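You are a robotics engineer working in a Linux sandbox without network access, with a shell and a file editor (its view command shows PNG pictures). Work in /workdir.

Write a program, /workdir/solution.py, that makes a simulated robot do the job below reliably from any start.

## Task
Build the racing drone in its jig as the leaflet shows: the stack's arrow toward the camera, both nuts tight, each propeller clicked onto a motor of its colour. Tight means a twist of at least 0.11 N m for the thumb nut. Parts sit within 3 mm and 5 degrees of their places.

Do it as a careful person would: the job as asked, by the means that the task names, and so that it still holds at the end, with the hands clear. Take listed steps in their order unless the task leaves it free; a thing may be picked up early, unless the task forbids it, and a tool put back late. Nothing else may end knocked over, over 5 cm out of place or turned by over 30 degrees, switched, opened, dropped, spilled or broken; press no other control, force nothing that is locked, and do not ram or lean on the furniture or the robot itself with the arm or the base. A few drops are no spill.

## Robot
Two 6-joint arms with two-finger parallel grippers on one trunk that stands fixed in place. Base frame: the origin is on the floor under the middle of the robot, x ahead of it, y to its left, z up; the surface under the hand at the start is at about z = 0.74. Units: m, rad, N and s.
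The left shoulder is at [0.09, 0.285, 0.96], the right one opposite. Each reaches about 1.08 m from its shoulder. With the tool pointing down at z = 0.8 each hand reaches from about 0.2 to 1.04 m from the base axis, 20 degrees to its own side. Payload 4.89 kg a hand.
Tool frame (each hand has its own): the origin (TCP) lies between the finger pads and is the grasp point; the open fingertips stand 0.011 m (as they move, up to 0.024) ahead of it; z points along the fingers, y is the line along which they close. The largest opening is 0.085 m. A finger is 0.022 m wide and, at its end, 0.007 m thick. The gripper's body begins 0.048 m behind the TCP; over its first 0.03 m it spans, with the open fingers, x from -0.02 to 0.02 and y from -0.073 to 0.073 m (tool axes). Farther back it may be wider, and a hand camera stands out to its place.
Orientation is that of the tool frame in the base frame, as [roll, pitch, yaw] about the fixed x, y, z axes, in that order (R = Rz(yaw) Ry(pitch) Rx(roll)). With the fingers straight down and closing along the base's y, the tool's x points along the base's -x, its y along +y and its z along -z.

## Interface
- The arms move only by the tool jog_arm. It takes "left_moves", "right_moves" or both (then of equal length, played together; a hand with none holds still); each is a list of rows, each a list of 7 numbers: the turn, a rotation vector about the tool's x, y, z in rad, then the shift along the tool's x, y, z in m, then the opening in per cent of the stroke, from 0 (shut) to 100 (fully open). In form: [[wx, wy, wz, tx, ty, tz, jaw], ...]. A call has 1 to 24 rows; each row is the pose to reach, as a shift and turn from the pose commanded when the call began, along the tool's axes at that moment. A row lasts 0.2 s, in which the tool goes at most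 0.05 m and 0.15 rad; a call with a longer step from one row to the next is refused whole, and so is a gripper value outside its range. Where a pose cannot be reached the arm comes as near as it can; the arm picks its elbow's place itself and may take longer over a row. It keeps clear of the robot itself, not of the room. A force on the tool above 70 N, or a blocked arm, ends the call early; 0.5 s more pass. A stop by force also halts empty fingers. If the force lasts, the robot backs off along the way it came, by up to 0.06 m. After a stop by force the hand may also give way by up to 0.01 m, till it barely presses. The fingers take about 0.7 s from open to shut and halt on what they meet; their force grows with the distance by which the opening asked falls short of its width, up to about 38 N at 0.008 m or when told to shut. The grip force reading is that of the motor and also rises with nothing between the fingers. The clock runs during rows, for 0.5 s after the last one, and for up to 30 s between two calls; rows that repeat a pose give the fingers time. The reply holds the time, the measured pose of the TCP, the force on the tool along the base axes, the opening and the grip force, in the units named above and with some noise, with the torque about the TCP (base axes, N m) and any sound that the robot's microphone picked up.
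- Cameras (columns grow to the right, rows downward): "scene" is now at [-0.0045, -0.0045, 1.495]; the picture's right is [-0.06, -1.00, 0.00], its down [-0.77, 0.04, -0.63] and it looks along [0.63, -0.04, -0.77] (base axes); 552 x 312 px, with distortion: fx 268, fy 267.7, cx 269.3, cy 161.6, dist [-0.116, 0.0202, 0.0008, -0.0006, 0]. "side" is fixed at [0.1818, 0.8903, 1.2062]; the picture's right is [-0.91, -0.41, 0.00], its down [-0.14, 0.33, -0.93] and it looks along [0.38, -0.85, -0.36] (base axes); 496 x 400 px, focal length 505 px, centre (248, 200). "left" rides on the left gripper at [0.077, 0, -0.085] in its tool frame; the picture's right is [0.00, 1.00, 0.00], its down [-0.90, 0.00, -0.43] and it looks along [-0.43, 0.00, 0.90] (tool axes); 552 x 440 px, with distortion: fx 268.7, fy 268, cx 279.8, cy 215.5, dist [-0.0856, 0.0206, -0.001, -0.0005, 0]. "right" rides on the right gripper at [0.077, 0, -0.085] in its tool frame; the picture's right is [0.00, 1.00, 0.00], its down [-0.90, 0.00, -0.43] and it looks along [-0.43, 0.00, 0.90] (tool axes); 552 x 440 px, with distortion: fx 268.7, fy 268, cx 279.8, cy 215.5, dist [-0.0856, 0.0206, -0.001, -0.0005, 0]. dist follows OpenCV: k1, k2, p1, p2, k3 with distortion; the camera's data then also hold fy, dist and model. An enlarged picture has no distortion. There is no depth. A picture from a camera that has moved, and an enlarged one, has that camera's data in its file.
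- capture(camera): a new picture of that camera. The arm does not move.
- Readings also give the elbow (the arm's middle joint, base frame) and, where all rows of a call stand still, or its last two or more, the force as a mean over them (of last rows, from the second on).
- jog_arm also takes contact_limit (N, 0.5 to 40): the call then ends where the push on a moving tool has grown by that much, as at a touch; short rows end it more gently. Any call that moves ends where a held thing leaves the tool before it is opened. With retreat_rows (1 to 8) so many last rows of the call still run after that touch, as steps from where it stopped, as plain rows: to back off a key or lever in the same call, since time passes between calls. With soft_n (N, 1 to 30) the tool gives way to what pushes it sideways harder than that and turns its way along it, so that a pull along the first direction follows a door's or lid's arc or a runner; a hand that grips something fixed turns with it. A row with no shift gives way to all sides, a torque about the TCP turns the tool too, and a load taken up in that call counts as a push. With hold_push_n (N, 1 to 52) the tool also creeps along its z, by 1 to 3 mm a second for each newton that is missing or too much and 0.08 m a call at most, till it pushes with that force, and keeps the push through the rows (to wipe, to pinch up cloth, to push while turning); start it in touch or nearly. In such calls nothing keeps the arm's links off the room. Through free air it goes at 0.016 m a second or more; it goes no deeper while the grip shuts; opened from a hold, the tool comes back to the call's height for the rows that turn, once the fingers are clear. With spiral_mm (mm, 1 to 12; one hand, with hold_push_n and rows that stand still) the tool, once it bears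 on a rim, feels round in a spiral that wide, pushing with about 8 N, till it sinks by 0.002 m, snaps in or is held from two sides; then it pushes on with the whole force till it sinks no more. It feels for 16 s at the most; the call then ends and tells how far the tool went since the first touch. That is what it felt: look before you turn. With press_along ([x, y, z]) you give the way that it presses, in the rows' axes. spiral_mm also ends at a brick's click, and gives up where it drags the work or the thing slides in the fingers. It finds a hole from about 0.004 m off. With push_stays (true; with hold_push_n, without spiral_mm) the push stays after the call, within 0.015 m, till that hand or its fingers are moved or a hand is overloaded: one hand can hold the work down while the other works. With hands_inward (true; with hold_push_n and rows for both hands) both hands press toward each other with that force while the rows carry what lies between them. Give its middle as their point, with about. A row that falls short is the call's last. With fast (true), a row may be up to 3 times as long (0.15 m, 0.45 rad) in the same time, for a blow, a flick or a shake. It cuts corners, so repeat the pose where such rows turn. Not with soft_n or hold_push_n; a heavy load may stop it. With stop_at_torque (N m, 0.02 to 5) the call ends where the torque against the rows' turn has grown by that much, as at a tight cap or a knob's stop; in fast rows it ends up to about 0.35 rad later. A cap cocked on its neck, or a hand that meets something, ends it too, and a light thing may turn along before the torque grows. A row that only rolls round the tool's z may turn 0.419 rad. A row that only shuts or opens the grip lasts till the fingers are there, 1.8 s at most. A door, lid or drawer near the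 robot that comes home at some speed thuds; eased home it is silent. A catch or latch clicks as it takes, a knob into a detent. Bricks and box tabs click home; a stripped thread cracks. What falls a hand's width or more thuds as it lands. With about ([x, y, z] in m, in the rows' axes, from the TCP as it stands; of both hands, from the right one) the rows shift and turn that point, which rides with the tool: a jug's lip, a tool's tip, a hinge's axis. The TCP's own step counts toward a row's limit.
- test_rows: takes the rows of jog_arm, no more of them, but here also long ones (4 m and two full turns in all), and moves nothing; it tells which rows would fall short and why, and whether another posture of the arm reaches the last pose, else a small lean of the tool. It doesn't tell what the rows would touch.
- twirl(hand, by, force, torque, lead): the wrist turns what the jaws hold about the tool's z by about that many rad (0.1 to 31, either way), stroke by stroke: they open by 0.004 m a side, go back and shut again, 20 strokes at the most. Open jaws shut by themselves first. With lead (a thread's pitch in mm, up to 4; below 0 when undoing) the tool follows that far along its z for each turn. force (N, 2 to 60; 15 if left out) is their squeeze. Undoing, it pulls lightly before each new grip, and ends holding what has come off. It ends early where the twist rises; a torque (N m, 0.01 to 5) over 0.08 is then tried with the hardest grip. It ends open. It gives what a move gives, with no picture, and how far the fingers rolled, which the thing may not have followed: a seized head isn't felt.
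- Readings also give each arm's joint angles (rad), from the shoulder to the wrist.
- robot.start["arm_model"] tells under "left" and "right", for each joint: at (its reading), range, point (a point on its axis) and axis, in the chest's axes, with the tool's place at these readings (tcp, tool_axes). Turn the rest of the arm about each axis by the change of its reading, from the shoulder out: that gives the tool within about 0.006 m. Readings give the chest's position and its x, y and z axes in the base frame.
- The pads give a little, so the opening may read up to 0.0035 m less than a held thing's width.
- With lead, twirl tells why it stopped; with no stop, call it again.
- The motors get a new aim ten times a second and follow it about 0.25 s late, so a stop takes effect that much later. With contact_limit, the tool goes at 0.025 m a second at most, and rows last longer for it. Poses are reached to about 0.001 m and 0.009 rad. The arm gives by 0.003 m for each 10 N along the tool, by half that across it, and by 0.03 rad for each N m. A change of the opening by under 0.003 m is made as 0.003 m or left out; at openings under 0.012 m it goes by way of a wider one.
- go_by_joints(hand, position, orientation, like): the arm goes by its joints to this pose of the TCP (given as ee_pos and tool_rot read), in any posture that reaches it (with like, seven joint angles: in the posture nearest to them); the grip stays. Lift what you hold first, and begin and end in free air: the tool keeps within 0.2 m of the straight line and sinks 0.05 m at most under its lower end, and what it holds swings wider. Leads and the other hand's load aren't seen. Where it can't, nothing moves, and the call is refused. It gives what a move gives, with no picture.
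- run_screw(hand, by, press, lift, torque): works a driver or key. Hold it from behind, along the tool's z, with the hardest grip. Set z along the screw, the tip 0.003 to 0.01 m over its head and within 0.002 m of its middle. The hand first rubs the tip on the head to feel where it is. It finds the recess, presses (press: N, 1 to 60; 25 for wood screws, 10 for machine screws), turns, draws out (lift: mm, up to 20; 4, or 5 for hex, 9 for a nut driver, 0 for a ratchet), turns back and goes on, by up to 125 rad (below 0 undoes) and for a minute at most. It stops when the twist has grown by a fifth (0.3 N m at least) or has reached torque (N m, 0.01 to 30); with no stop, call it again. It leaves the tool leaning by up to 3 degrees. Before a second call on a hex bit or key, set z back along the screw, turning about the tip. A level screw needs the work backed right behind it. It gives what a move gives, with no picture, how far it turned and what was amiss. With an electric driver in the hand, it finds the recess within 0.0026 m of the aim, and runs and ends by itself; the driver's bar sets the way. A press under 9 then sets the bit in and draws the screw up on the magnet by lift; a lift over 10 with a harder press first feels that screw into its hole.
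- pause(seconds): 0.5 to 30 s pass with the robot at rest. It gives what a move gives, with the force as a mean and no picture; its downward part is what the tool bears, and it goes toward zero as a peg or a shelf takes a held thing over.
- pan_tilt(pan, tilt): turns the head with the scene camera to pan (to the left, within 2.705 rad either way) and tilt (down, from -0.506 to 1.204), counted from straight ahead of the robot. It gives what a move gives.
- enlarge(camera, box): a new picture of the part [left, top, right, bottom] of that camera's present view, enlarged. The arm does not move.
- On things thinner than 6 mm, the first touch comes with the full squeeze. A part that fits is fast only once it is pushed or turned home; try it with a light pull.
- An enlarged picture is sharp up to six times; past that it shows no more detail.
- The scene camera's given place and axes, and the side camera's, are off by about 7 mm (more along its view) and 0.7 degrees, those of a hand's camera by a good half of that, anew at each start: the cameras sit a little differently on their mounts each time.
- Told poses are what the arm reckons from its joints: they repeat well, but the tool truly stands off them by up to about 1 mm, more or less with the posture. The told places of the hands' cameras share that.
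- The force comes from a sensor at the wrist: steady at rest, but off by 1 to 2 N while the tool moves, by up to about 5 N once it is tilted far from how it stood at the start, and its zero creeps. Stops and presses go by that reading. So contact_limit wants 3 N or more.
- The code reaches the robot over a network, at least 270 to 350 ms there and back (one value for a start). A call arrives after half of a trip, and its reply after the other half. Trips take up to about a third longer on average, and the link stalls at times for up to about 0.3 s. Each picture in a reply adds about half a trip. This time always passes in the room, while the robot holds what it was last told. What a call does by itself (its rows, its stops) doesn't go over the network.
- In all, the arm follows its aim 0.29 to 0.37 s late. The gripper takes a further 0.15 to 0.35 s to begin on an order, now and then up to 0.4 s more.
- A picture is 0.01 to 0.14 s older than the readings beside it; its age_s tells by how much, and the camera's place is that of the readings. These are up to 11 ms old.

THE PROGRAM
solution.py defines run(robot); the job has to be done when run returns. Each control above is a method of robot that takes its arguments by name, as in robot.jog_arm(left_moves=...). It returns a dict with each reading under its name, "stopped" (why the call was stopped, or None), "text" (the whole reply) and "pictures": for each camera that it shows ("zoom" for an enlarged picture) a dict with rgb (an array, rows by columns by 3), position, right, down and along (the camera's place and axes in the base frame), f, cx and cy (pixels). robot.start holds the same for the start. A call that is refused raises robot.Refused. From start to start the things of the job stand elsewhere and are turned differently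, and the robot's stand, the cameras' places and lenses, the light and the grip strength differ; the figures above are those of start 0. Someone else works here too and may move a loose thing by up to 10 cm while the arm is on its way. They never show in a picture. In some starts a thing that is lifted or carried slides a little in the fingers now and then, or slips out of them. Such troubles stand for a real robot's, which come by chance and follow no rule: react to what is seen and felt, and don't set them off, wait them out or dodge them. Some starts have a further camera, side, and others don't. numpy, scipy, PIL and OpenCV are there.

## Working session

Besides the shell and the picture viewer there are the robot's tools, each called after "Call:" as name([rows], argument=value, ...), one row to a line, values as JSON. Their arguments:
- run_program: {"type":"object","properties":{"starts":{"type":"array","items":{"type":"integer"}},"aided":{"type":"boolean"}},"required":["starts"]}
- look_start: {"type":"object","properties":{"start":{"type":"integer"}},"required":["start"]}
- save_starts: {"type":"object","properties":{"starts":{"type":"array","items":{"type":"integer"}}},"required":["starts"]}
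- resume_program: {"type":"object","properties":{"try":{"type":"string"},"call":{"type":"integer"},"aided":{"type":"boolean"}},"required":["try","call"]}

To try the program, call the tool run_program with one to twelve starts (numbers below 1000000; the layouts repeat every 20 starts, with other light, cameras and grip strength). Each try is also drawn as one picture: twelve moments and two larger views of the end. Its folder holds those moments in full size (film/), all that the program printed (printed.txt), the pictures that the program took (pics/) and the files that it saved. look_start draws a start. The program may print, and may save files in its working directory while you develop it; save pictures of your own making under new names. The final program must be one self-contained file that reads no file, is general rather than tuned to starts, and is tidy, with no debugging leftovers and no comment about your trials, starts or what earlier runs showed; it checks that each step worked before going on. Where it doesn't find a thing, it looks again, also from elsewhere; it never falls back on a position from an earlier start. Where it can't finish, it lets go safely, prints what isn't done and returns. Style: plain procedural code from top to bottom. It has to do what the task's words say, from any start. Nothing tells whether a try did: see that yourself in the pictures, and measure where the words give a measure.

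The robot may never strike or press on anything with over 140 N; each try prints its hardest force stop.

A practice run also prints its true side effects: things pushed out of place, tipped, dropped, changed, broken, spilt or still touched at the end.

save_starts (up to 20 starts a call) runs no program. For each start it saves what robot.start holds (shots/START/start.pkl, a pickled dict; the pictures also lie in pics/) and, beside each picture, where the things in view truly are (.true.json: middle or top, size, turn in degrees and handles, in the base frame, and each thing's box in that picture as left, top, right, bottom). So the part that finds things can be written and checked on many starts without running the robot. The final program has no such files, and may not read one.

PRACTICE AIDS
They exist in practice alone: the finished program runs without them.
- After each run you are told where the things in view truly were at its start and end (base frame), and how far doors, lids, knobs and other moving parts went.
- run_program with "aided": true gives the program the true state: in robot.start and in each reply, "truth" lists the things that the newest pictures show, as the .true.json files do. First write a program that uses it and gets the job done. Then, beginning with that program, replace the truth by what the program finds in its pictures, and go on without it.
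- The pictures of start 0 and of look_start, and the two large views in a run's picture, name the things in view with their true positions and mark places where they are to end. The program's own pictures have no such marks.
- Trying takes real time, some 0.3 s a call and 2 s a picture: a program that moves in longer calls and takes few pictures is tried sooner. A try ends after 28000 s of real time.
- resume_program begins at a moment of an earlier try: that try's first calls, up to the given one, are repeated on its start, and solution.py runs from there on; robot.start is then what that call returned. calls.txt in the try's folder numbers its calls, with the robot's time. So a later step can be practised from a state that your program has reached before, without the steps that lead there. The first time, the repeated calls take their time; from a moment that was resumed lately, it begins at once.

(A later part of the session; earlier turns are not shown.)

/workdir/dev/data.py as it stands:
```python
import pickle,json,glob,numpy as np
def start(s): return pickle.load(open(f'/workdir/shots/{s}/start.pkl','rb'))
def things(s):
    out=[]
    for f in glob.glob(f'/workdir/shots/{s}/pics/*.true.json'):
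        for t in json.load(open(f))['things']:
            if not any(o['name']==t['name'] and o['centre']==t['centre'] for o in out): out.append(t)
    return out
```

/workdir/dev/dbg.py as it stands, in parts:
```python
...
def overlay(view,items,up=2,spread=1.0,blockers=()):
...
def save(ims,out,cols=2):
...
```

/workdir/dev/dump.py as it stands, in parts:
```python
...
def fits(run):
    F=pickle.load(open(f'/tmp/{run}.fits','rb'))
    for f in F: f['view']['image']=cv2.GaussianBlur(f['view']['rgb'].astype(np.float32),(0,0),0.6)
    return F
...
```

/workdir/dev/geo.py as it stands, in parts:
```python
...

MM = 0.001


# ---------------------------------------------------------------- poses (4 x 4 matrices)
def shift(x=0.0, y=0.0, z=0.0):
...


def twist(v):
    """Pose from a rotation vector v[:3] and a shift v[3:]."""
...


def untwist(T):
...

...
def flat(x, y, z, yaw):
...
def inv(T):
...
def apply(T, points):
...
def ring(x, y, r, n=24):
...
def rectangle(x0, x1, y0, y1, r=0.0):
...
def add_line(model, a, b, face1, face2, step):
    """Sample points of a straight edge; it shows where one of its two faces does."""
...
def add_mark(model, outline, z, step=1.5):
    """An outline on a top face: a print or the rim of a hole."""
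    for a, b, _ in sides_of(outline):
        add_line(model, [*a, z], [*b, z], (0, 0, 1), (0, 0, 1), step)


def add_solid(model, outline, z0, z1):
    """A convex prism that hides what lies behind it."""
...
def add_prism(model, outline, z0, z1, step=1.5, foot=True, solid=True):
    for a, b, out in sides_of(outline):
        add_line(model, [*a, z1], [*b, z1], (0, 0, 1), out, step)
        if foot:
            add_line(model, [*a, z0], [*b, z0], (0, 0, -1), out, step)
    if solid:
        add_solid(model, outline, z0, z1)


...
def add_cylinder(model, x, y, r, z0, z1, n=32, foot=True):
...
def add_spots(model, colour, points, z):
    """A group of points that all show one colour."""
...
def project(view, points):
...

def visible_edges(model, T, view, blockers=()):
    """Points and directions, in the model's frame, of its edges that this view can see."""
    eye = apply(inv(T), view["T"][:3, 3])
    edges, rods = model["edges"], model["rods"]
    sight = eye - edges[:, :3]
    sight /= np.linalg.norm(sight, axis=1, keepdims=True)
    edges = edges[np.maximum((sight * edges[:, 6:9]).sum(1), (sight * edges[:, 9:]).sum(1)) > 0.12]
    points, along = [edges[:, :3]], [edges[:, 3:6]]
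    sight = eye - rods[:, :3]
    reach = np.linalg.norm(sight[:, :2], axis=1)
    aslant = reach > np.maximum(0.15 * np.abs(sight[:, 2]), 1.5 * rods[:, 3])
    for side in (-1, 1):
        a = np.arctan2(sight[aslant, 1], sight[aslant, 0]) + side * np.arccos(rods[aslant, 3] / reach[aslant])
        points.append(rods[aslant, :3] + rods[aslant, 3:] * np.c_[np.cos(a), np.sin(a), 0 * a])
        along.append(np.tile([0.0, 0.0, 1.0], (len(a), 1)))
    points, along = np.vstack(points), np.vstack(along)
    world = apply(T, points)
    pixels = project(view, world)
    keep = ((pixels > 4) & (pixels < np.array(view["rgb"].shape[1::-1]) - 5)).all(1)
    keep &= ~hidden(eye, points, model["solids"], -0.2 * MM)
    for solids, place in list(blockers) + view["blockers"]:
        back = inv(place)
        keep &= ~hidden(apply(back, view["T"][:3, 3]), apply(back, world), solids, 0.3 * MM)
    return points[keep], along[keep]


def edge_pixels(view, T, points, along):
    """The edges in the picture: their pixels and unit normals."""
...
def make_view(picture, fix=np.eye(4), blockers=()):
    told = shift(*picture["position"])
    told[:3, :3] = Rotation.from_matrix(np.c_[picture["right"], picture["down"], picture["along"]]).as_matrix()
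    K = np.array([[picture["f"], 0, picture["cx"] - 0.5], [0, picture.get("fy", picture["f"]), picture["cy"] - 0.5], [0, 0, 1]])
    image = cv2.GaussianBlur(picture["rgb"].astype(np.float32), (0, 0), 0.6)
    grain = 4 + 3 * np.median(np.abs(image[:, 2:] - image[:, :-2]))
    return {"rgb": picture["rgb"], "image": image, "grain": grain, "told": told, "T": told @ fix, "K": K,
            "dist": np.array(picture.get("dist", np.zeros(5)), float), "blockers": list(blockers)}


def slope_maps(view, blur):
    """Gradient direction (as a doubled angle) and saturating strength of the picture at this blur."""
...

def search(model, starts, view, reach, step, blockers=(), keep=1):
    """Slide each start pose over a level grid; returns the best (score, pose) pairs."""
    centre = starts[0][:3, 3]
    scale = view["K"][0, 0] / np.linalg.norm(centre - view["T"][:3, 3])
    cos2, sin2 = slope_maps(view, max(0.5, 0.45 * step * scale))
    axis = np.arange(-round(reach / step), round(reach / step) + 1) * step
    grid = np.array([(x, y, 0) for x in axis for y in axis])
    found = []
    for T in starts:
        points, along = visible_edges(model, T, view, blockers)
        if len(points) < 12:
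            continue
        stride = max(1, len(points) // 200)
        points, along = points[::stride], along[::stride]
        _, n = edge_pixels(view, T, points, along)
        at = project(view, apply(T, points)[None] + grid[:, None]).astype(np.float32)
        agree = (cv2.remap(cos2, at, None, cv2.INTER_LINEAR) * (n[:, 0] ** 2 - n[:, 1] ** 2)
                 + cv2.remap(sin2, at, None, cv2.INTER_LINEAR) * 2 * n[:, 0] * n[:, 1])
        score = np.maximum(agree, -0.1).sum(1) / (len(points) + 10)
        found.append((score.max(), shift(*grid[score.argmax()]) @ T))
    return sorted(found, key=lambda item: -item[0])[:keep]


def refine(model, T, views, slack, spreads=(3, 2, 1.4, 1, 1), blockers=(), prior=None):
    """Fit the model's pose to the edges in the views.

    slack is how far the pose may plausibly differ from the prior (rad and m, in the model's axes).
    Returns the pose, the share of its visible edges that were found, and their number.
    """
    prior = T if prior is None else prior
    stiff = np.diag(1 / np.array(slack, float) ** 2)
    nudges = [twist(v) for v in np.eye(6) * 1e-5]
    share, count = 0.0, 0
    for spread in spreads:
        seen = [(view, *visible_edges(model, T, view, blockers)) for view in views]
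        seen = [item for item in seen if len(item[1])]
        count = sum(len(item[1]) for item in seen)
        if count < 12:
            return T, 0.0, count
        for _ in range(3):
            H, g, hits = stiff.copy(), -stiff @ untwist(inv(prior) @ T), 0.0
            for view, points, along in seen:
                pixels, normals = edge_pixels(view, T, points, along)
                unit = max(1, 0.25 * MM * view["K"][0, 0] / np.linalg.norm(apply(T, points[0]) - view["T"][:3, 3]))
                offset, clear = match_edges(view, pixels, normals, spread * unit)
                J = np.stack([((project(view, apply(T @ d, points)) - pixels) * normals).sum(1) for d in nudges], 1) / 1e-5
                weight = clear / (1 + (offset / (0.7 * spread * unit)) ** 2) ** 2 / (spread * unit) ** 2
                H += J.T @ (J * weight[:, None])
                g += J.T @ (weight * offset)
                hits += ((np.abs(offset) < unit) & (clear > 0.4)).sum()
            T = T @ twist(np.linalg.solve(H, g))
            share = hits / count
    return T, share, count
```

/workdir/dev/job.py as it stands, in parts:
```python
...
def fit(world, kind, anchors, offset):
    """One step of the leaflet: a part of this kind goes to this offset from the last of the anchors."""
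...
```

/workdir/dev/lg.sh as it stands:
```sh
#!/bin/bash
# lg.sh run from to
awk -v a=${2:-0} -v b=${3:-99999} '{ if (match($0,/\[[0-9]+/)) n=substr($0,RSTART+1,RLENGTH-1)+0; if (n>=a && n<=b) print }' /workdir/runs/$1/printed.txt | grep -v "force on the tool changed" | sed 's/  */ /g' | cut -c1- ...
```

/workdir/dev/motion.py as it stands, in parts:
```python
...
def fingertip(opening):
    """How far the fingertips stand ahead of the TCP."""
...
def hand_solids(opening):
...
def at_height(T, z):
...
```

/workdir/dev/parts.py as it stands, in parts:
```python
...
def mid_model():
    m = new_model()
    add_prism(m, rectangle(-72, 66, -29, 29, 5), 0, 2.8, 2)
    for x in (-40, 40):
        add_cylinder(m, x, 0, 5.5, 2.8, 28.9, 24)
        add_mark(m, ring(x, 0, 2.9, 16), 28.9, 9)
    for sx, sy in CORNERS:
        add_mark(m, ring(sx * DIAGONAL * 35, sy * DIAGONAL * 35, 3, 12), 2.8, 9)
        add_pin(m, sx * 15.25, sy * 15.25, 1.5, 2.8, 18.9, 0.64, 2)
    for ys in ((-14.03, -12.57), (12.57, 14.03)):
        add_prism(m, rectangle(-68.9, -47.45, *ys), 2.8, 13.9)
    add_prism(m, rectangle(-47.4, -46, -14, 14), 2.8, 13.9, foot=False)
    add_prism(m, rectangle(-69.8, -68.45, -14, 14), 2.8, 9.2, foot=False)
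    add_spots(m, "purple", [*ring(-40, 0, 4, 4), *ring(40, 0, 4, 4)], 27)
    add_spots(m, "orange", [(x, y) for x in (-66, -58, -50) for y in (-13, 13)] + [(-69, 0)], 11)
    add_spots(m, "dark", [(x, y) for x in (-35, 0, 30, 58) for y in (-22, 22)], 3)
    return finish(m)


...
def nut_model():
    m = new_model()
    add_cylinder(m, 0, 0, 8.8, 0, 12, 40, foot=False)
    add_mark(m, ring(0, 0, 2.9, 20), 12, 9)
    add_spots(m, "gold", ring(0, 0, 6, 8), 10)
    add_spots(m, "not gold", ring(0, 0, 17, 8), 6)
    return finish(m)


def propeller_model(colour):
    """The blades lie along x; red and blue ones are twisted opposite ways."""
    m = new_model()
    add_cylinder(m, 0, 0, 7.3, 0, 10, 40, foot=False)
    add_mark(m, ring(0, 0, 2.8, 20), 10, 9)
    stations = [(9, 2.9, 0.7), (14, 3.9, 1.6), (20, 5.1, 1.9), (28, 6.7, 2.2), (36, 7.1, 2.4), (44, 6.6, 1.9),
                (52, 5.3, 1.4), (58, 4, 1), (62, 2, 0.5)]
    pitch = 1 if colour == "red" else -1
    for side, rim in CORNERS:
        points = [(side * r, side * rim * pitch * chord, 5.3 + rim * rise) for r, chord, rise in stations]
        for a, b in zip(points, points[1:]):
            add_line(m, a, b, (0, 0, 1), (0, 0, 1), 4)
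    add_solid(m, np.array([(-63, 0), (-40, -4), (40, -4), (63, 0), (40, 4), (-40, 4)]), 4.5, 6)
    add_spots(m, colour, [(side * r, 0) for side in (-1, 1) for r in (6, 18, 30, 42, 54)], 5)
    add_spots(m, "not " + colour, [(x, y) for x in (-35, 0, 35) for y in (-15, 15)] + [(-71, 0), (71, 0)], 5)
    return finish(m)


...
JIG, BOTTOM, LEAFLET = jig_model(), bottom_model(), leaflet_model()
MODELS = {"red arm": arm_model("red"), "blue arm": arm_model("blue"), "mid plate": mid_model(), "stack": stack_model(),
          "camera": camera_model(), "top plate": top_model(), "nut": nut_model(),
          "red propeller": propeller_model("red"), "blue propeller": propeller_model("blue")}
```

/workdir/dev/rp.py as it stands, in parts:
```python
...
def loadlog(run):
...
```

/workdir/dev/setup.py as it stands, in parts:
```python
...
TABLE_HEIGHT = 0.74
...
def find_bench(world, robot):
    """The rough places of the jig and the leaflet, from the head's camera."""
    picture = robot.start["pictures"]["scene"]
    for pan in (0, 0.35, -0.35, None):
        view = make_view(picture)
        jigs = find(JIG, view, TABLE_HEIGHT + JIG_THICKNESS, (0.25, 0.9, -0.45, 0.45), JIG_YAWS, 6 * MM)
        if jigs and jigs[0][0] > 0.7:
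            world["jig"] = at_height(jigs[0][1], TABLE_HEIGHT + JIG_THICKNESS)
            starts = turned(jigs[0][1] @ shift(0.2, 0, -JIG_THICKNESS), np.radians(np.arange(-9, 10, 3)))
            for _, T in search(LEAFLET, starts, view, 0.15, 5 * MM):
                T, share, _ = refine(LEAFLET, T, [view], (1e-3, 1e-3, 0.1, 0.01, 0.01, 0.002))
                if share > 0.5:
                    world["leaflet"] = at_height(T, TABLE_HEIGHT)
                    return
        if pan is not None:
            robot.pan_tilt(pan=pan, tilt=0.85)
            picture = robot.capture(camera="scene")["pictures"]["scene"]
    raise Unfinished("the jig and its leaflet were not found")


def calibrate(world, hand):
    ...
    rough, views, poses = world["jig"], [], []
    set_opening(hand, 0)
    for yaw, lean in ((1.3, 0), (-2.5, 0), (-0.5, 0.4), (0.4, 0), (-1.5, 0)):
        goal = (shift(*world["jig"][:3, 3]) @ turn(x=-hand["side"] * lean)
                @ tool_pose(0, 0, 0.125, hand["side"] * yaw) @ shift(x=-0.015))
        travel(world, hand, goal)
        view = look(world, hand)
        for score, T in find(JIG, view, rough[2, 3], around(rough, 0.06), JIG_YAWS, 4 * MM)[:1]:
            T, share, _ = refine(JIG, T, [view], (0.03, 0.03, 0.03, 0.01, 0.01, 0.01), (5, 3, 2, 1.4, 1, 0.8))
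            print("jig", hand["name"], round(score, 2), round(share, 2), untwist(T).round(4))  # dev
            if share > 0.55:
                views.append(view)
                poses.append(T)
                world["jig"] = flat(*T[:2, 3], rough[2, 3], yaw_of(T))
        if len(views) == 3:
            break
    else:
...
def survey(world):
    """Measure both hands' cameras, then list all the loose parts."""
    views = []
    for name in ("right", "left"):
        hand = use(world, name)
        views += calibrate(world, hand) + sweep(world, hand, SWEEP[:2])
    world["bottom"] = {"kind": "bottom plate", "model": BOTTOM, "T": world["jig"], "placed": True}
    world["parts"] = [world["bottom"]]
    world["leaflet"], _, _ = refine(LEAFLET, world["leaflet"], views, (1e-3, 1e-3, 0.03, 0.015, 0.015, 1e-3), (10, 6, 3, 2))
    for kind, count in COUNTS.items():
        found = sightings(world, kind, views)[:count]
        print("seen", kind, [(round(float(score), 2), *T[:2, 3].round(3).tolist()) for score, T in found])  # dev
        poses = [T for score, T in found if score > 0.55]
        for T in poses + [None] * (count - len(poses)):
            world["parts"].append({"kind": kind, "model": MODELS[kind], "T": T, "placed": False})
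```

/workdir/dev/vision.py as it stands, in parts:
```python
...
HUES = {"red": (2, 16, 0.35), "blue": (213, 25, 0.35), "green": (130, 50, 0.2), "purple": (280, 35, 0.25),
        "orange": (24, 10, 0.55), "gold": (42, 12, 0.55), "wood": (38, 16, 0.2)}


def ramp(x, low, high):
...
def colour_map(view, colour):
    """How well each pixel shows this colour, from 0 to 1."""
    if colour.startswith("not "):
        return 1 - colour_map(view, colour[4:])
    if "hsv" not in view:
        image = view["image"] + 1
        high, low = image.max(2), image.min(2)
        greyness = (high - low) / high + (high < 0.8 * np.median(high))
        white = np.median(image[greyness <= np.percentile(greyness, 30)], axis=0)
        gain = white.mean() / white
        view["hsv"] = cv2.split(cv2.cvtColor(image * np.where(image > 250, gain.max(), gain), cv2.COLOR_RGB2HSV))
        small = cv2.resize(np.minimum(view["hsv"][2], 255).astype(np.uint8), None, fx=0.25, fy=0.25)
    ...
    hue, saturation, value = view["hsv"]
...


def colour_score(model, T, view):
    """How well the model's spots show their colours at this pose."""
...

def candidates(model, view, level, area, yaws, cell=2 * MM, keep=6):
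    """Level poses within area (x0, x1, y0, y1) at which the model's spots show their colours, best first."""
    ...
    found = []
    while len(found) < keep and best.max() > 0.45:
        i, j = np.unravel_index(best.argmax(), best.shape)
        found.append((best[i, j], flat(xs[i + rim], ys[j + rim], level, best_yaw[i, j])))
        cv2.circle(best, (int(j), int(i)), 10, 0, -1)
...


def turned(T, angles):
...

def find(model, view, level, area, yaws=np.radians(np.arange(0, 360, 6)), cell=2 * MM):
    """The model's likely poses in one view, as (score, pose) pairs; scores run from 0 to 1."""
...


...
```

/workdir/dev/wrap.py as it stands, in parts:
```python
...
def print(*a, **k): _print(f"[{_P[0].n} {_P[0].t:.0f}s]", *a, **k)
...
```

View /tmp/m1.png

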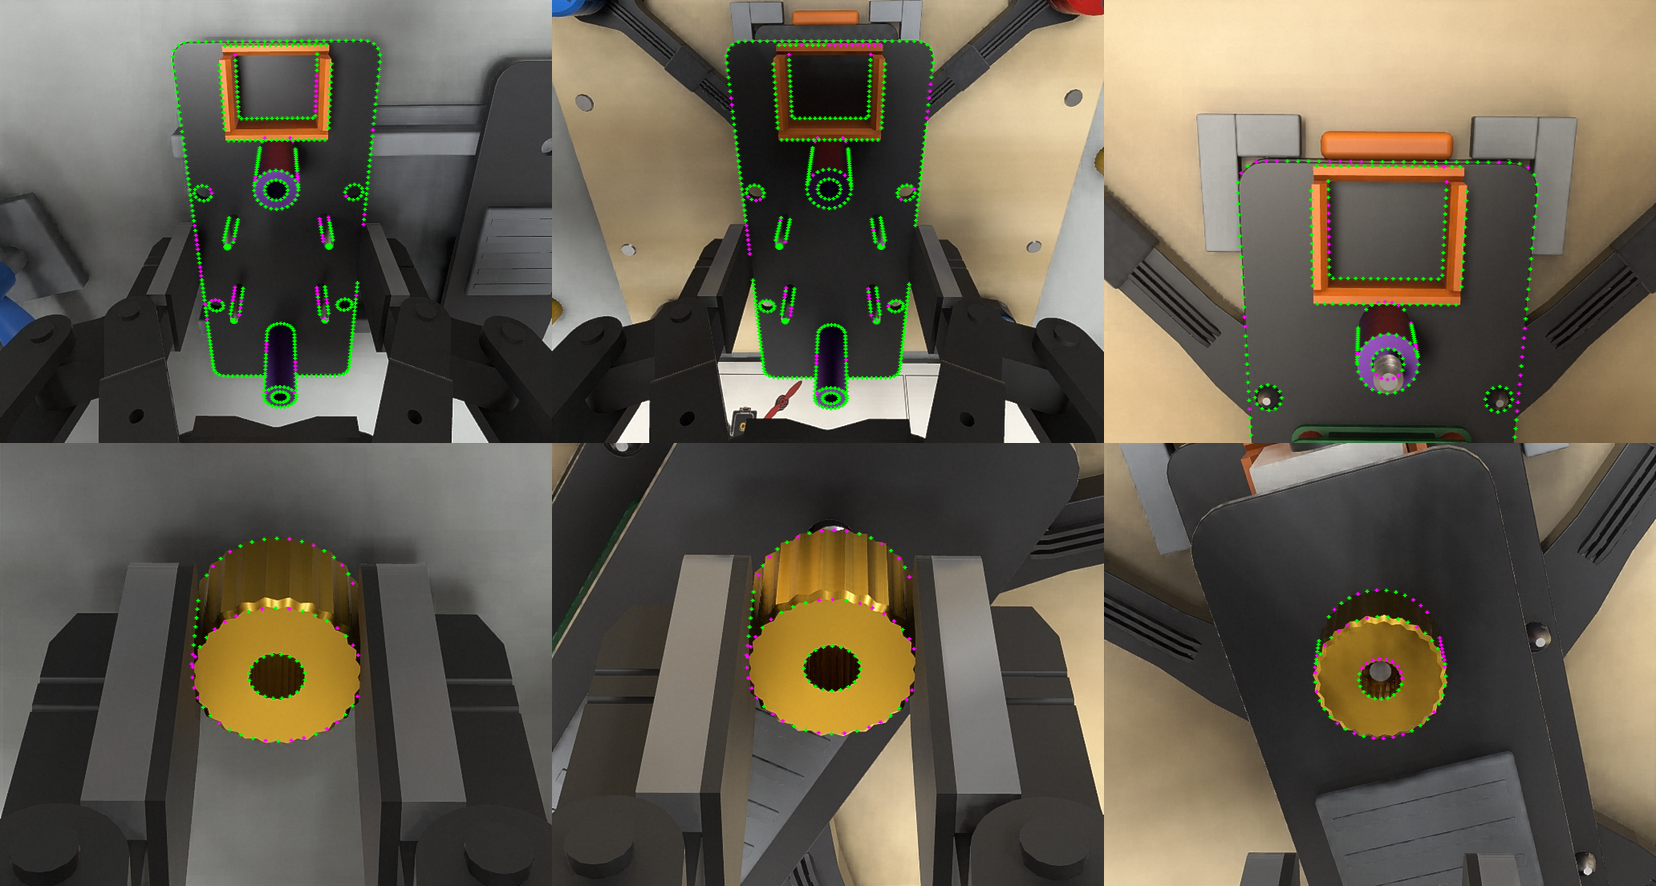

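```bash
cd /workdir/dev && python3 - <<'E'
s=open('parts.py').read()
a=s.index("    for ys in ((-14.03"); b=s.index('    add_spots(m, "purple"')
s=s[:a]+'''    add_mark(m, rectangle(-69.15, -50.1, -11.45, 11.45), 2.8)
    for a, b, z in (((-68.5, -14.05), (-50, -14.05), 13.8), ((-68.5, 14.05), (-50, 14.05), 13.8),
                    ((-47.4, -14), (-47.4, 14), 13.8), ((-71.5, -14), (-71.5, 14), 7.5)):
        add_line(m, (*a, z), (*b, z), UP, UP, 1.5)
    for *wall, z in ((-69, -50, -14, -11.8, 12), (-69, -50, 11.8, 14, 12), (-49.7, -47.5, -14, 14, 12),
                     (-71.5, -69.5, -14, 14, 7)):
        add_solid(m, rectangle(*wall), 2.8, z)
'''+s[b:]
s=s.replace("add_prism(m, rectangle(-72, 66, -29, 29, 5), 0, 2.8, 2)","add_prism(m, rectangle(-72, 65.95, -28.95, 28.95, 4.8), 0, 2.8, 2)")
s=s.replace('for x in (-66, -58, -50) for y in (-13, 13)] + [(-69, 0)], 11)','for x in (-67, -59, -51) for y in (-13, 13)] + [(-49, 0)], 11)')
s=s.replace('''    add_cylinder(m, 0, 0, 8.8, 0, 12, 40, foot=False)
    add_mark(m, ring(0, 0, 2.9, 20), 12, 9)''','''    add_cylinder(m, 0, 0, 8.8, 0, 11.3, 32)
    add_mark(m, ring(0, 0, 8.35, 32), 12, 9)
    add_mark(m, ring(0, 0, 2.85, 32), 12, 9)
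    add_solid(m, ring(0, 0, 8.35, 10), 11, 12)''')
s=s.replace("add_line(m, a, b, (0, 0, 1), (0, 0, 1), 4)","add_line(m, a, b, UP, UP, 4)")
open('parts.py','w').write(s)
s=open('geo.py').read()
s=s.replace("MM = 0.001\n","MM = 0.001\nUP = (0, 0, 1)\n").replace("(0, 0, 1), (0, 0, 1), step","UP, UP, step").replace("[*b, z1], (0, 0, 1), out","[*b, z1], UP, out")
open('geo.py','w').write(s)
E
cat > /tmp/q.py <<'E'
import sys; sys.path.insert(0,'/workdir/dev')
from data import *
np.set_printoptions(precision=3,suppress=True)
allp=[]
for s in range(20):
    th=things(s); b=[t for t in th if t['name']=='bottom plate'][0]
    P=np.array([np.array(t['centre'])-b['centre'] for t in th if t['name'] not in ('bottom plate',)])
    allp.append(P)
    if s<3: print(sorted(set(t['name'] for t in th)))
A=np.vstack(allp); print(A.min(0),A.max(0))
print(np.array([[P[:,0].min(),P[:,0].max(),P[:,1].min(),P[:,1].max()] for P in allp]).T)
print([t for t in things(0) if t['name'] in('propeller stand','thumb nut')])
E
python3 /tmp/q.py; ./lg.sh 008_start6 28 60
```

```text
['blue motor arm', 'blue racing propeller', 'bottom plate', 'flight camera', 'flight stack', 'mid plate', 'propeller stand', 'red motor arm', 'red racing propeller', 'thumb nut', 'top plate']
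[30 80s] in hand 0.69 [-1.1 81.4 3.8 0.1 0.5 6.6] open 0.0121
 [32] jog_arm stopped=stopped in row 9 (left hand): the held thing left the tool; the commanded pose is now the measured one | ['stopped in row 9 (left hand): the held th
[32 86s] LOST blue arm [0.4586 0.0102 0.843 ] 0.0
[36 91s] spot blue arm 0.59 [-0.0003 -0.0001 -1.6096 0.3963 0.1093 0.741 ]
[38 97s] spot blue arm 0.57 [-0.0568 -0.1717 -1.5639 0.4008 0.1104 0.7467]
[40 100s] spot blue arm 0 None
[42 103s] spot blue arm 0.61 [ 0.0494 -0.0894 -1.5779 0.3992 0.1121 0.7439]
[44 108s] spot blue arm 0 None
[46 110s] spot blue arm 0.54 [ 0. 0. -1.5644 0.3994 0.1143 0.74 ]
[48 115s] spot blue arm 0.55 [-0.1428 -0.1166 -1.6205 0.4003 0.1096 0.7467]
[50 118s] spot blue arm 0 None
[52 122s] spot blue arm 0 None
[54 125s] spot blue arm 0.62 [ 0.1362 -0.1991 -2.4985 0.4569 0.4202 0.7393]
[57 132s] spot blue arm 0 None
[59 134s] spot blue arm 0.52 [-0.0953 -0.2562 2.8018 0.513 -0.0512 0.7369]Traceback (most recent call last):
  File "/tmp/q.py", line 6, in <module>
    th=things(s); b=[t for t in th if t['name']=='bottom plate'][0]
                    ~~~~~~~~~~~~~~~~~~~~~~~~~~~~~~~~~~~~~~~~~~~~^^^
IndexError: list index out of range
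```

```bash
cd /workdir/dev && python3 - <<'E'
from rp import *
from data import *
L=loadlog('008_start6')
ns=[n for n,(a,b,r) in enumerate(L) if r.get('pictures') and n>30]
print(ns)
ims=[list(L[n][2]['pictures'].values())[0]['rgb'] for n in ns[:3]]
ims+=[cv2.resize(start(s)['pictures']['scene']['rgb'][30:280,100:440],(552,440)) for s in (2,15,8)]
save(ims,'/tmp/m1.png',3)
E
```

```text
[36, 38, 40, 42, 44, 46, 48, 50, 52, 54, 57, 59, 61, 63, 65, 67]
```

View /tmp/m1.png

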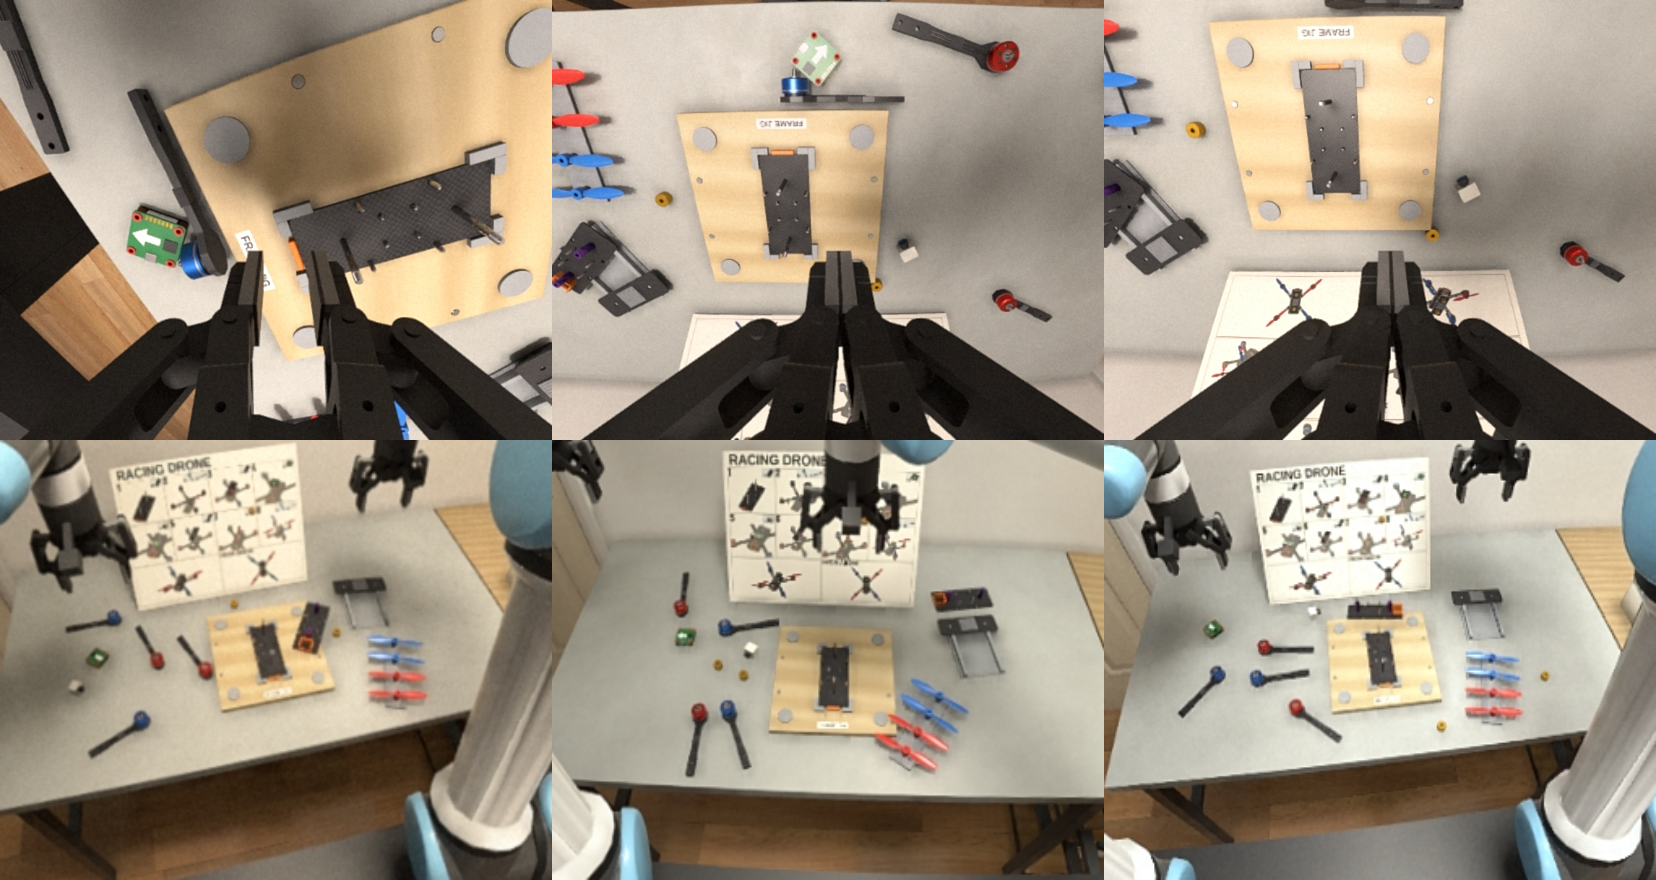

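```bash
cd /workdir/dev && cp job.py job_old.py && python3 - <<'E'
s=open('geo.py').read()
a=s.index("def search("); b=s.index("def refine(")
s=s[:a]+'''def search(model, starts, views, reach, step, blockers=(), keep=1):
    """Slide each start pose over a level grid; returns the poses whose edges agree best with the views."""
    scales = [view["K"][0, 0] / np.linalg.norm(starts[0][:3, 3] - view["T"][:3, 3]) for view in views]
    maps = [slope_maps(view, max(0.5, 0.45 * step * scale)) for view, scale in zip(views, scales)]
    axis = np.arange(-round(reach / step), round(reach / step) + 1) * step
    grid = np.array([(x, y, 0) for x in axis for y in axis])
    found = []
    for T in starts:
        total, count = np.zeros(len(grid)), 10
        for view, (cos2, sin2) in zip(views, maps):
            points, along = visible_edges(model, T, view, blockers, 250)
            if len(points):
                _, n = edge_pixels(view, T, points, along)
                at = project(view, apply(T, points)[None] + grid[:, None]).astype(np.float32)
                agree = (cv2.remap(cos2, at, None, cv2.INTER_LINEAR) * (n[:, 0] ** 2 - n[:, 1] ** 2)
                         + cv2.remap(sin2, at, None, cv2.INTER_LINEAR) * 2 * n[:, 0] * n[:, 1])
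                total, count = total + np.maximum(agree, -0.1).sum(1), count + len(points)
        found.append((total.max() / count, shift(*grid[total.argmax()]) @ T))
    return [T for _, T in sorted(found, key=lambda item: -item[0])[:keep]]


'''+s[b:]
s=s.replace("def visible_edges(model, T, view, blockers=()):","def visible_edges(model, T, view, blockers=(), most=5000):")
s=s.replace('''    points, along = np.vstack(points), np.vstack(along)
''','''    stride = max(1, sum(map(len, points)) // most)
    points, along = np.vstack(points)[::stride], np.vstack(along)[::stride]
''')
s=s.replace('''    Returns the pose, the share of its visible edges that were found, and their number.
    """
    prior = T if prior is None else prior
''','''    Returns the pose and the share of its visible edges that were found.
    """
    prior = T
''').replace("blockers=(), prior=None):","blockers=()):").replace("may plausibly differ from the prior","may plausibly differ from T")
s=s.replace("            return T, 0.0, count\n","            return T, 0.0\n").replace("    return T, share, count\n","    return T, share\n").replace("    share, count = 0.0, 0\n","    share = 0.0\n")
open('geo.py','w').write(s)

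s=open('vision.py').read()
a=s.index("def find(")
s=s[:a]+'''def find(model, view, level, area, yaws=YAWS, cell=2 * MM):
    """The model's likely level poses in one view, as (score, pose) pairs; scores run from 0 to 1."""
    found = []
    for T in candidates(model, view, level, area, yaws, cell):
        if len(visible_edges(model, T, view)[0]) >= 0.6 * len(visible_edges(model, T, {**view, "blockers": []})[0]):
            T = search(model, turned(T, (-0.1, -0.05, 0, 0.05, 0.1)), [view], 3 * cell, cell / 2)[0]
            T, share = refine(model, T, [view], (1e-3, 1e-3, 0.1, 0.01, 0.01, 0.002), (1.5, 1))
            found.append((np.sqrt(share * colour_score(model, T, view)), T))
    return sorted(found, key=lambda item: -item[0])


def measure(model, starts, views, reach, slack, blockers=()):
    """The best fit to be had near any of these poses: the pose and the share of its edges that were found."""
    near = search(model, starts, views, reach, max(reach / 6, 0.5 * MM), blockers, keep=4)
    return max((refine(model, T, views, slack, blockers=blockers) for T in [starts[0]] + near), key=lambda fit: fit[1])
'''
s=s.replace("def candidates(model, view, level, area, yaws, cell=2 * MM, keep=6):","def candidates(model, view, level, area, yaws=YAWS, cell=2 * MM, least=0.45):")
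s=s.replace("while len(found) < keep and best.max() > 0.45:","while len(found) < 6 and best.max() > least:")
s=s.replace("found.append((best[i, j], flat(xs[i + rim], ys[j + rim], level, best_yaw[i, j])))","found.append(flat(xs[i + rim], ys[j + rim], level, best_yaw[i, j]))")
s=s.replace('"wood": (38, 16, 0.2)}\n','"wood": (38, 16, 0.2)}\nYAWS = np.radians(np.arange(0, 360, 6))\n')
open('vision.py','w').write(s)

s=open('setup.py').read()
s=s.replace('''            for _, T in search(LEAFLET, starts, view, 0.15, 5 * MM):
                T, share, _ = refine(LEAFLET, T, [view], (1e-3, 1e-3, 0.1, 0.01, 0.01, 0.002))
                if share > 0.5:
                    world["leaflet"] = at_height(T, TABLE_HEIGHT)
                    return
''','''            T = search(LEAFLET, starts, [view], 0.15, 5 * MM)[0]
            T, share = refine(LEAFLET, T, [view], (1e-3, 1e-3, 0.1, 0.01, 0.01, 0.002))
            if share > 0.5:
                world["leaflet"] = at_height(T, TABLE_HEIGHT)
                return
''').replace("T, share, _ = refine(JIG","T, share = refine(JIG").replace('world["leaflet"], _, _ = refine','world["leaflet"], _ = refine')
open('setup.py','w').write(s)
E
cat > t6.py <<'E'
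# in-hand tracking on stored pictures, chained as the program would
from dump import *
from job import *
import time,geo
GAMMA=float(sys.argv[1])
def show(f,h):
    h=inv(shift(z=fingertip(f['opening'])))@h
    p=apply(h,((94 if 'arm' in f['kind'] else 0)*MM,0,0))*1000
    return f"{h[2,0]*1000:5.0f} {p[0]:4.1f} {p[2]:4.1f}"
def track(m,view,inhand,opening,fresh):
    now=view['tool']@inhand
    pads=view['tool']@shift(z=fingertip(opening)-3*MM)
    slid=[pads@twist((0,pitch,0,0,0,sink))@inv(pads)@now for pitch in np.arange(-0.2,0.21,0.025) for sink in np.arange(-1,5.1,0.75)*MM]
    held=(0.005,0.005,0.01,3*MM if fresh else 0.05*MM,2*MM,0.05*MM if fresh else 2*MM)
    fits=[measure(m,[now],[view],5*MM if fresh else 0,held),
          measure(m,[now]+slid,[view],0,(0.01,0.02,0.01,0.05*MM,2*MM,2*MM)),
          measure(m,[now]+slid[::4],[view],5*MM,(0.02,0.05,0.03,3*MM,2*MM,1*MM))]
    k=int(np.argmax([f[1]-p for f,p in zip(fits,(0,0.04,0.1))]))
    return k,fits
for run in sys.argv[2:]:
    F=[f for f in fits(run) if f['fn']=='measure_in_hand']
    last=None; line=''
    for f in F:
        v=f['view']; v['blockers']=[(hand_solids(f['opening']),v['tool'])]
        v['image']=cv2.GaussianBlur((255*(v['rgb']/255.)**GAMMA).astype(np.float32),(0,0),0.6); v['grain']=4+3*np.median(np.abs(v['image'][:,2:]-v['image'][:,:-2]))
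        m=MODELS[f['kind']]; st=inv(v['tool'])@f['starts'][0]
        fresh=last is None or not np.allclose(st,last,atol=1e-6)
        if fresh: inhand=st; print(line); line=f"{f['n']} {f['kind'][:5]} plan {show(f,st)}"
        last=inv(v['tool'])@f['T']
        k,r=track(m,v,inhand,f['opening'],fresh); inhand=inv(v['tool'])@r[k][0]
        line+=f" | {k} {r[k][1]:.2f} {show(f,inhand)}"
    print(line)
E
(python3 t6.py 1 008_start5 008_start0 008_start6 > /tmp/a.txt &  python3 t6.py 0.6 008_start5 008_start0 008_start6 > /tmp/b.txt; wait); cut -c1-190 /tmp/a.txt /tmp/b.txt
```

```text
30 blue  plan     0  0.0  1.5 | 0 0.81     4 -0.9  1.8 | 0 0.78    -1 -0.9  1.9 | 0 0.83    -3 -0.9  1.9
53 red a plan     0  0.0  1.6 | 0 0.89    -2 -0.4  1.4 | 0 0.86    -2 -0.4  1.4 | 0 0.86    -1 -0.4  1.3
75 blue  plan     0 -0.0  2.1 | 0 0.85    -4 -0.1  1.7 | 1 0.89   -42 -0.3  2.1 | 0 0.91   -41 -0.3  2.1
94 red a plan    -0  0.0  1.8 | 2 0.86     4 -0.6  1.2 | 1 0.81    54 -0.9  3.8 | 0 0.78    53 -0.9  3.9
142 red a plan    -0  0.0  0.8 | 2 0.83    11 -0.9 -1.4 | 0 0.83    10 -0.9 -1.3 | 0 0.84    11 -0.9 -1.4 | 0 0.84    11 -0.9 -1.4 | 0 0.83    10 -0.9 -1.4
167 mid p plan     0  0.0 -2.5 | 0 0.88     1 -0.2 -2.4
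174 mid p plan     0  0.0 -1.9 | 0 0.89    -3 -0.3 -1.9 | 0 0.93    -3 -0.3 -1.8 | 0 0.93    -3 -0.3 -1.8 | 0 0.93    -3 -0.3 -1.8 | 0 0.91    -7 -0.3 -1.9 | 0 0.89    -7 -0.3 -1.8 | 0 0.92 
224 stack plan     0 -0.0  1.7 | 0 0.91    -2  1.5  1.7 | 0 0.93    -2  1.4  1.7 | 0 0.92    -2  1.4  1.7 | 0 0.93    -3  1.4  1.8 | 0 0.94    -3  1.4  1.8
247 camer plan     0 -3.0 13.3 | 0 0.76     0 -1.6 13.3 | 0 0.80     2 -1.6 13.4 | 0 0.82     3 -1.6 13.4 | 0 0.81     3 -1.6 13.4 | 0 0.84     3 -1.6 13.4 | 0 0.80     3 -1.6 13.4 | 0 0.82 
293 top p plan    -0  0.0 -3.7 | 0 0.92     8 -0.7 -3.7 | 0 0.83     8 -0.6 -3.8 | 0 0.81     9 -0.6 -3.8
312 nut plan     0  0.0  5.3 | 1 0.83   -14  0.1  4.6 | 1 0.85   -32 -0.1  4.6

30 blue  plan     0  0.0  1.4 | 0 0.85     0 -0.6  1.5 | 0 0.77    -2 -0.6  1.5 | 0 0.80    -2 -0.6  1.5 | 0 0.85    -2 -0.6  1.6 | 0 0.82    -2 -0.6  1.6
55 red a plan     0 -0.0  1.4 | 0 0.91    -0 -0.9  1.4 | 0 0.85    -3 -0.9  1.5 | 0 0.83    -5 -0.9  1.4
79 blue  plan     0 -0.0  2.6 | 0 0.87    -0 -1.0  2.5 | 0 0.87    -1 -1.0  2.6 | 0 0.88     1 -1.0  2.5 | 0 0.86     1 -1.0  2.5 | 0 0.83     2 -0.9  2.4 | 0 0.85     3 -0.9  2.5 | 0 0.88  
125 red a plan     0  0.0  0.2 | 0 0.87    -1 -0.7  0.1 | 0 0.86    -0 -0.7  0.2 | 0 0.83    -1 -0.7  0.2
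156 mid p plan     0 -5.0  0.0 | 0 0.84     5 -4.5  0.0 | 0 0.89     6 -4.5  0.0
174 stack plan     0  0.0  2.7 | 0 0.93    -7  0.6  2.7 | 0 0.93    -9  0.6  2.7 | 0 0.94    -9  0.7  2.6 | 0 0.94    -8  0.7  2.6 | 0 0.94    -8  0.7  2.5
197 camer plan     0 -3.0 12.1 | 0 0.88     0 -2.9 12.2 | 0 0.91     2 -2.9 12.2
215 top p plan     0 -0.0 -2.4 | 0 0.89    -4  0.3 -2.4 | 0 0.85    -2  0.3 -2.6 | 0 0.85    -2  0.2 -2.5 | 1 0.85    42  0.2 -2.9 | 0 0.84    43  0.2 -2.9 | 0 0.83    42  0.2 -2.9 | 0 0.85 

30 blue  plan     0 -0.0  1.4 | 0 0.70    -3 -0.3  1.2

30 blue  plan     0  0.0  1.5 | 0 0.85     4 -0.9  1.8 | 0 0.84    -1 -0.9  1.9 | 0 0.86    -3 -0.9  1.9
53 red a plan     0  0.0  1.6 | 0 0.89    -2 -0.4  1.4 | 0 0.90    -1 -0.4  1.4 | 0 0.90    -1 -0.4  1.3
75 blue  plan     0 -0.0  2.1 | 0 0.87    -4 -0.1  1.7 | 1 0.91   -42 -0.3  2.1 | 0 0.92   -41 -0.3  2.1
94 red a plan    -0  0.0  1.8 | 1 0.82    -1 -0.1  0.5 | 2 0.84    55 -0.9  3.9 | 0 0.82    54 -0.9  4.0
142 red a plan    -0  0.0  0.8 | 2 0.83    11 -0.9 -1.4 | 0 0.82     9 -0.9 -1.3 | 0 0.84    11 -0.9 -1.4 | 0 0.80    11 -0.9 -1.4 | 0 0.83    10 -0.9 -1.4
167 mid p plan     0  0.0 -2.5 | 0 0.89     1 -0.2 -2.4
174 mid p plan     0  0.0 -1.9 | 0 0.90    -3 -0.3 -1.9 | 0 0.94    -3 -0.3 -1.8 | 0 0.94    -3 -0.3 -1.8 | 0 0.94    -3 -0.3 -1.8 | 0 0.92    -7 -0.3 -1.8 | 0 0.91    -7 -0.3 -1.8 | 0 0.93 
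224 stack plan     0 -0.0  1.7 | 0 0.91    -2  1.5  1.7 | 0 0.93    -2  1.4  1.7 | 0 0.93    -2  1.4  1.7 | 0 0.94    -3  1.4  1.8 | 0 0.95    -3  1.4  1.8
247 camer plan     0 -3.0 13.3 | 0 0.78     1 -1.6 13.3 | 0 0.82     2 -1.6 13.4 | 0 0.82     3 -1.6 13.4 | 0 0.83     3 -1.6 13.4 | 0 0.83     3 -1.6 13.4 | 0 0.81     3 -1.6 13.4 | 0 0.81 
293 top p plan    -0  0.0 -3.7 | 0 0.92     7 -0.7 -3.7 | 0 0.84     8 -0.7 -3.8 | 0 0.85     9 -0.6 -3.8
312 nut plan     0  0.0  5.3 | 1 0.86   -13  0.1  4.7 | 1 0.87   -31 -0.1  4.6

30 blue  plan     0  0.0  1.4 | 0 0.88     0 -0.6  1.5 | 0 0.83    -2 -0.6  1.5 | 0 0.85    -2 -0.6  1.5 | 0 0.88    -2 -0.6  1.6 | 0 0.88    -2 -0.6  1.6
55 red a plan     0 -0.0  1.4 | 0 0.93    -0 -0.9  1.4 | 0 0.92    -2 -0.9  1.5 | 0 0.90    -3 -0.9  1.4
79 blue  plan     0 -0.0  2.6 | 0 0.90    -0 -1.0  2.5 | 0 0.89    -0 -1.0  2.6 | 0 0.90     1 -1.0  2.5 | 0 0.91     1 -1.0  2.5 | 0 0.87     3 -0.9  2.4 | 0 0.89     4 -0.9  2.4 | 0 0.91  
125 red a plan     0  0.0  0.2 | 0 0.90    -0 -0.7  0.2 | 0 0.89     0 -0.7  0.2 | 0 0.85    -1 -0.7  0.2
156 mid p plan     0 -5.0  0.0 | 0 0.85     5 -4.5  0.0 | 0 0.91     6 -4.5  0.1
174 stack plan     0  0.0  2.7 | 0 0.94    -7  0.6  2.7 | 0 0.92    -9  0.7  2.6 | 0 0.93    -8  0.7  2.6 | 0 0.94    -8  0.7  2.6 | 0 0.94    -8  0.7  2.5
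197 camer plan     0 -3.0 12.1 | 0 0.91     0 -2.9 12.2 | 0 0.95     2 -2.9 12.2
215 top p plan     0 -0.0 -2.4 | 0 0.87    -4  0.3 -2.4 | 0 0.84    -2  0.2 -2.5 | 0 0.88    -2  0.2 -2.5 | 1 0.87    43  0.2 -2.9 | 0 0.86    43  0.2 -2.9 | 0 0.83    42  0.2 -2.9 | 0 0.84 

30 blue  plan     0 -0.0  1.4 | 1 0.79   -15 -0.1  1.1
```

```bash
cd /workdir/dev && sed -i 's/add_cylinder(m, 0, 0, 8.8, 0, 11.3, 32)/add_cylinder(m, 0, 0, 8.8, 0.6, 11.4, 32)/' parts.py && python3 - <<'E'
s=open('geo.py').read()
s=s.replace('image = cv2.GaussianBlur(picture["rgb"].astype(np.float32), (0, 0), 0.6)','image = cv2.GaussianBlur(255 * (picture["rgb"].astype(np.float32) / 255) ** 0.65, (0, 0), 0.6)')
open('geo.py','w').write(s)
s=open('vision.py').read()
s=s.replace('image = view["image"] + 1','image = cv2.GaussianBlur(view["rgb"].astype(np.float32), (0, 0), 0.6) + 1')
open('vision.py','w').write(s)
s=open('dump.py').read()
s=s.replace("for f in F: f['view']['image']=cv2.GaussianBlur(f['view']['rgb'].astype(np.float32),(0,0),0.6)","""for f in F:
        f.setdefault('views',[f['view']])
        for v in f['views']:
            v['image']=cv2.GaussianBlur(255*(v['rgb'].astype(np.float32)/255)**0.65,(0,0),0.6); v['grain']=4+3*np.median(np.abs(v['image'][:,2:]-v['image'][:,:-2]))""")
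open('dump.py','w').write(s)
E
cat > /tmp/q.py <<'E'
import sys; sys.path.insert(0,'/workdir/dev')
from dump import *
from job import *
F={f['n']:f for f in fits('008_start5')}
ims=[]
for n in (75,81):
    v=F[n]['view']; H=F[75]['view']['K']@np.linalg.inv(v['K'])
    R=(inv(F[75]['view']['T'])@F[75]['view']['tool']@inv(v['tool'])@v['T'])[:3,:3]
    im=cv2.warpPerspective((255*(v['rgb']/255.)**0.55).astype(np.uint8),np.diag([2.5,2.5,1])@F[75]['view']['K']@R@np.linalg.inv(v['K']),(1380,1100),flags=cv2.INTER_CUBIC)[:,560:820].copy()
    for y in range(0,1100,100): cv2.line(im,(0,y),(259,y),(255,255,0),1)
    ims.append(im)
m=MODELS['nut']
for n in (312,318):
    f=F[n]; v=f['view']; v['blockers']=[(hand_solids(f['opening']),v['tool'])]
    now=v['tool']@inv(F[312]['view']['tool'])@F[312]['starts'][0]
    for dz in (-1,0,1,2):
      for sl in (0.001,0.05):
        T,sh=measure(m,[now@shift(z=dz*MM)],[v],5*MM,(0.005,sl,0.01,3*MM,3*MM,0.05*MM))
        print(n,dz,round(sh,2),(untwist(inv(now)@T)*1000).round(1))
    T,sh=measure(m,[now@shift(z=1*MM)],[v],5*MM,(0.005,0.001,0.01,3*MM,3*MM,0.05*MM))
    im=np.zeros((1100,520,3),np.uint8); im[:600]=overlay(v,[(m,T)],2)[120:720,300:820]; ims.append(im)
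cv2.imwrite('/tmp/m1.png',np.hstack(ims)[...,::-1])
E
python3 /tmp/q.py
```

```text
312 -1 0.64 [-1.3 -0.1 -0.   0.9 -0.4 -1. ]
312 -1 0.76 [ -1.2 -42.8  -0.    1.4  -0.4  -1. ]
312 0 0.75 [-1.3 -0.1 -0.   0.3  0.   0. ]
312 0 0.83 [ -1.2 -27.8  -0.    0.6  -0.    0. ]
312 1 0.82 [-0.6 -0.  -0.  -0.4  0.4  1. ]
312 1 0.88 [ -0.8 -16.6  -0.   -0.2   0.4   1. ]
312 2 0.89 [ 0.1  0.  -0.  -1.1  0.8  2. ]
312 2 0.89 [ 0.   2.9 -0.  -1.1  0.8  2. ]
318 -1 0.63 [-1.2 -0.1 -0.   0.9 -0.4 -1. ]
318 -1 0.76 [ -0.8 -44.7   0.    1.4  -0.4  -1. ]
318 0 0.71 [-1.1 -0.1 -0.   0.3  0.   0. ]
318 0 0.82 [ -1.  -31.2  -0.    0.6   0.    0. ]
318 1 0.78 [-0.8 -0.1 -0.  -0.4  0.4  1. ]
318 1 0.85 [ -0.3 -22.2  -0.   -0.1   0.4   1. ]
318 2 0.82 [-0.1 -0.  -0.  -1.1  0.8  2. ]
318 2 0.82 [ 0.2 -6.4  0.  -1.   0.8  2. ]
```

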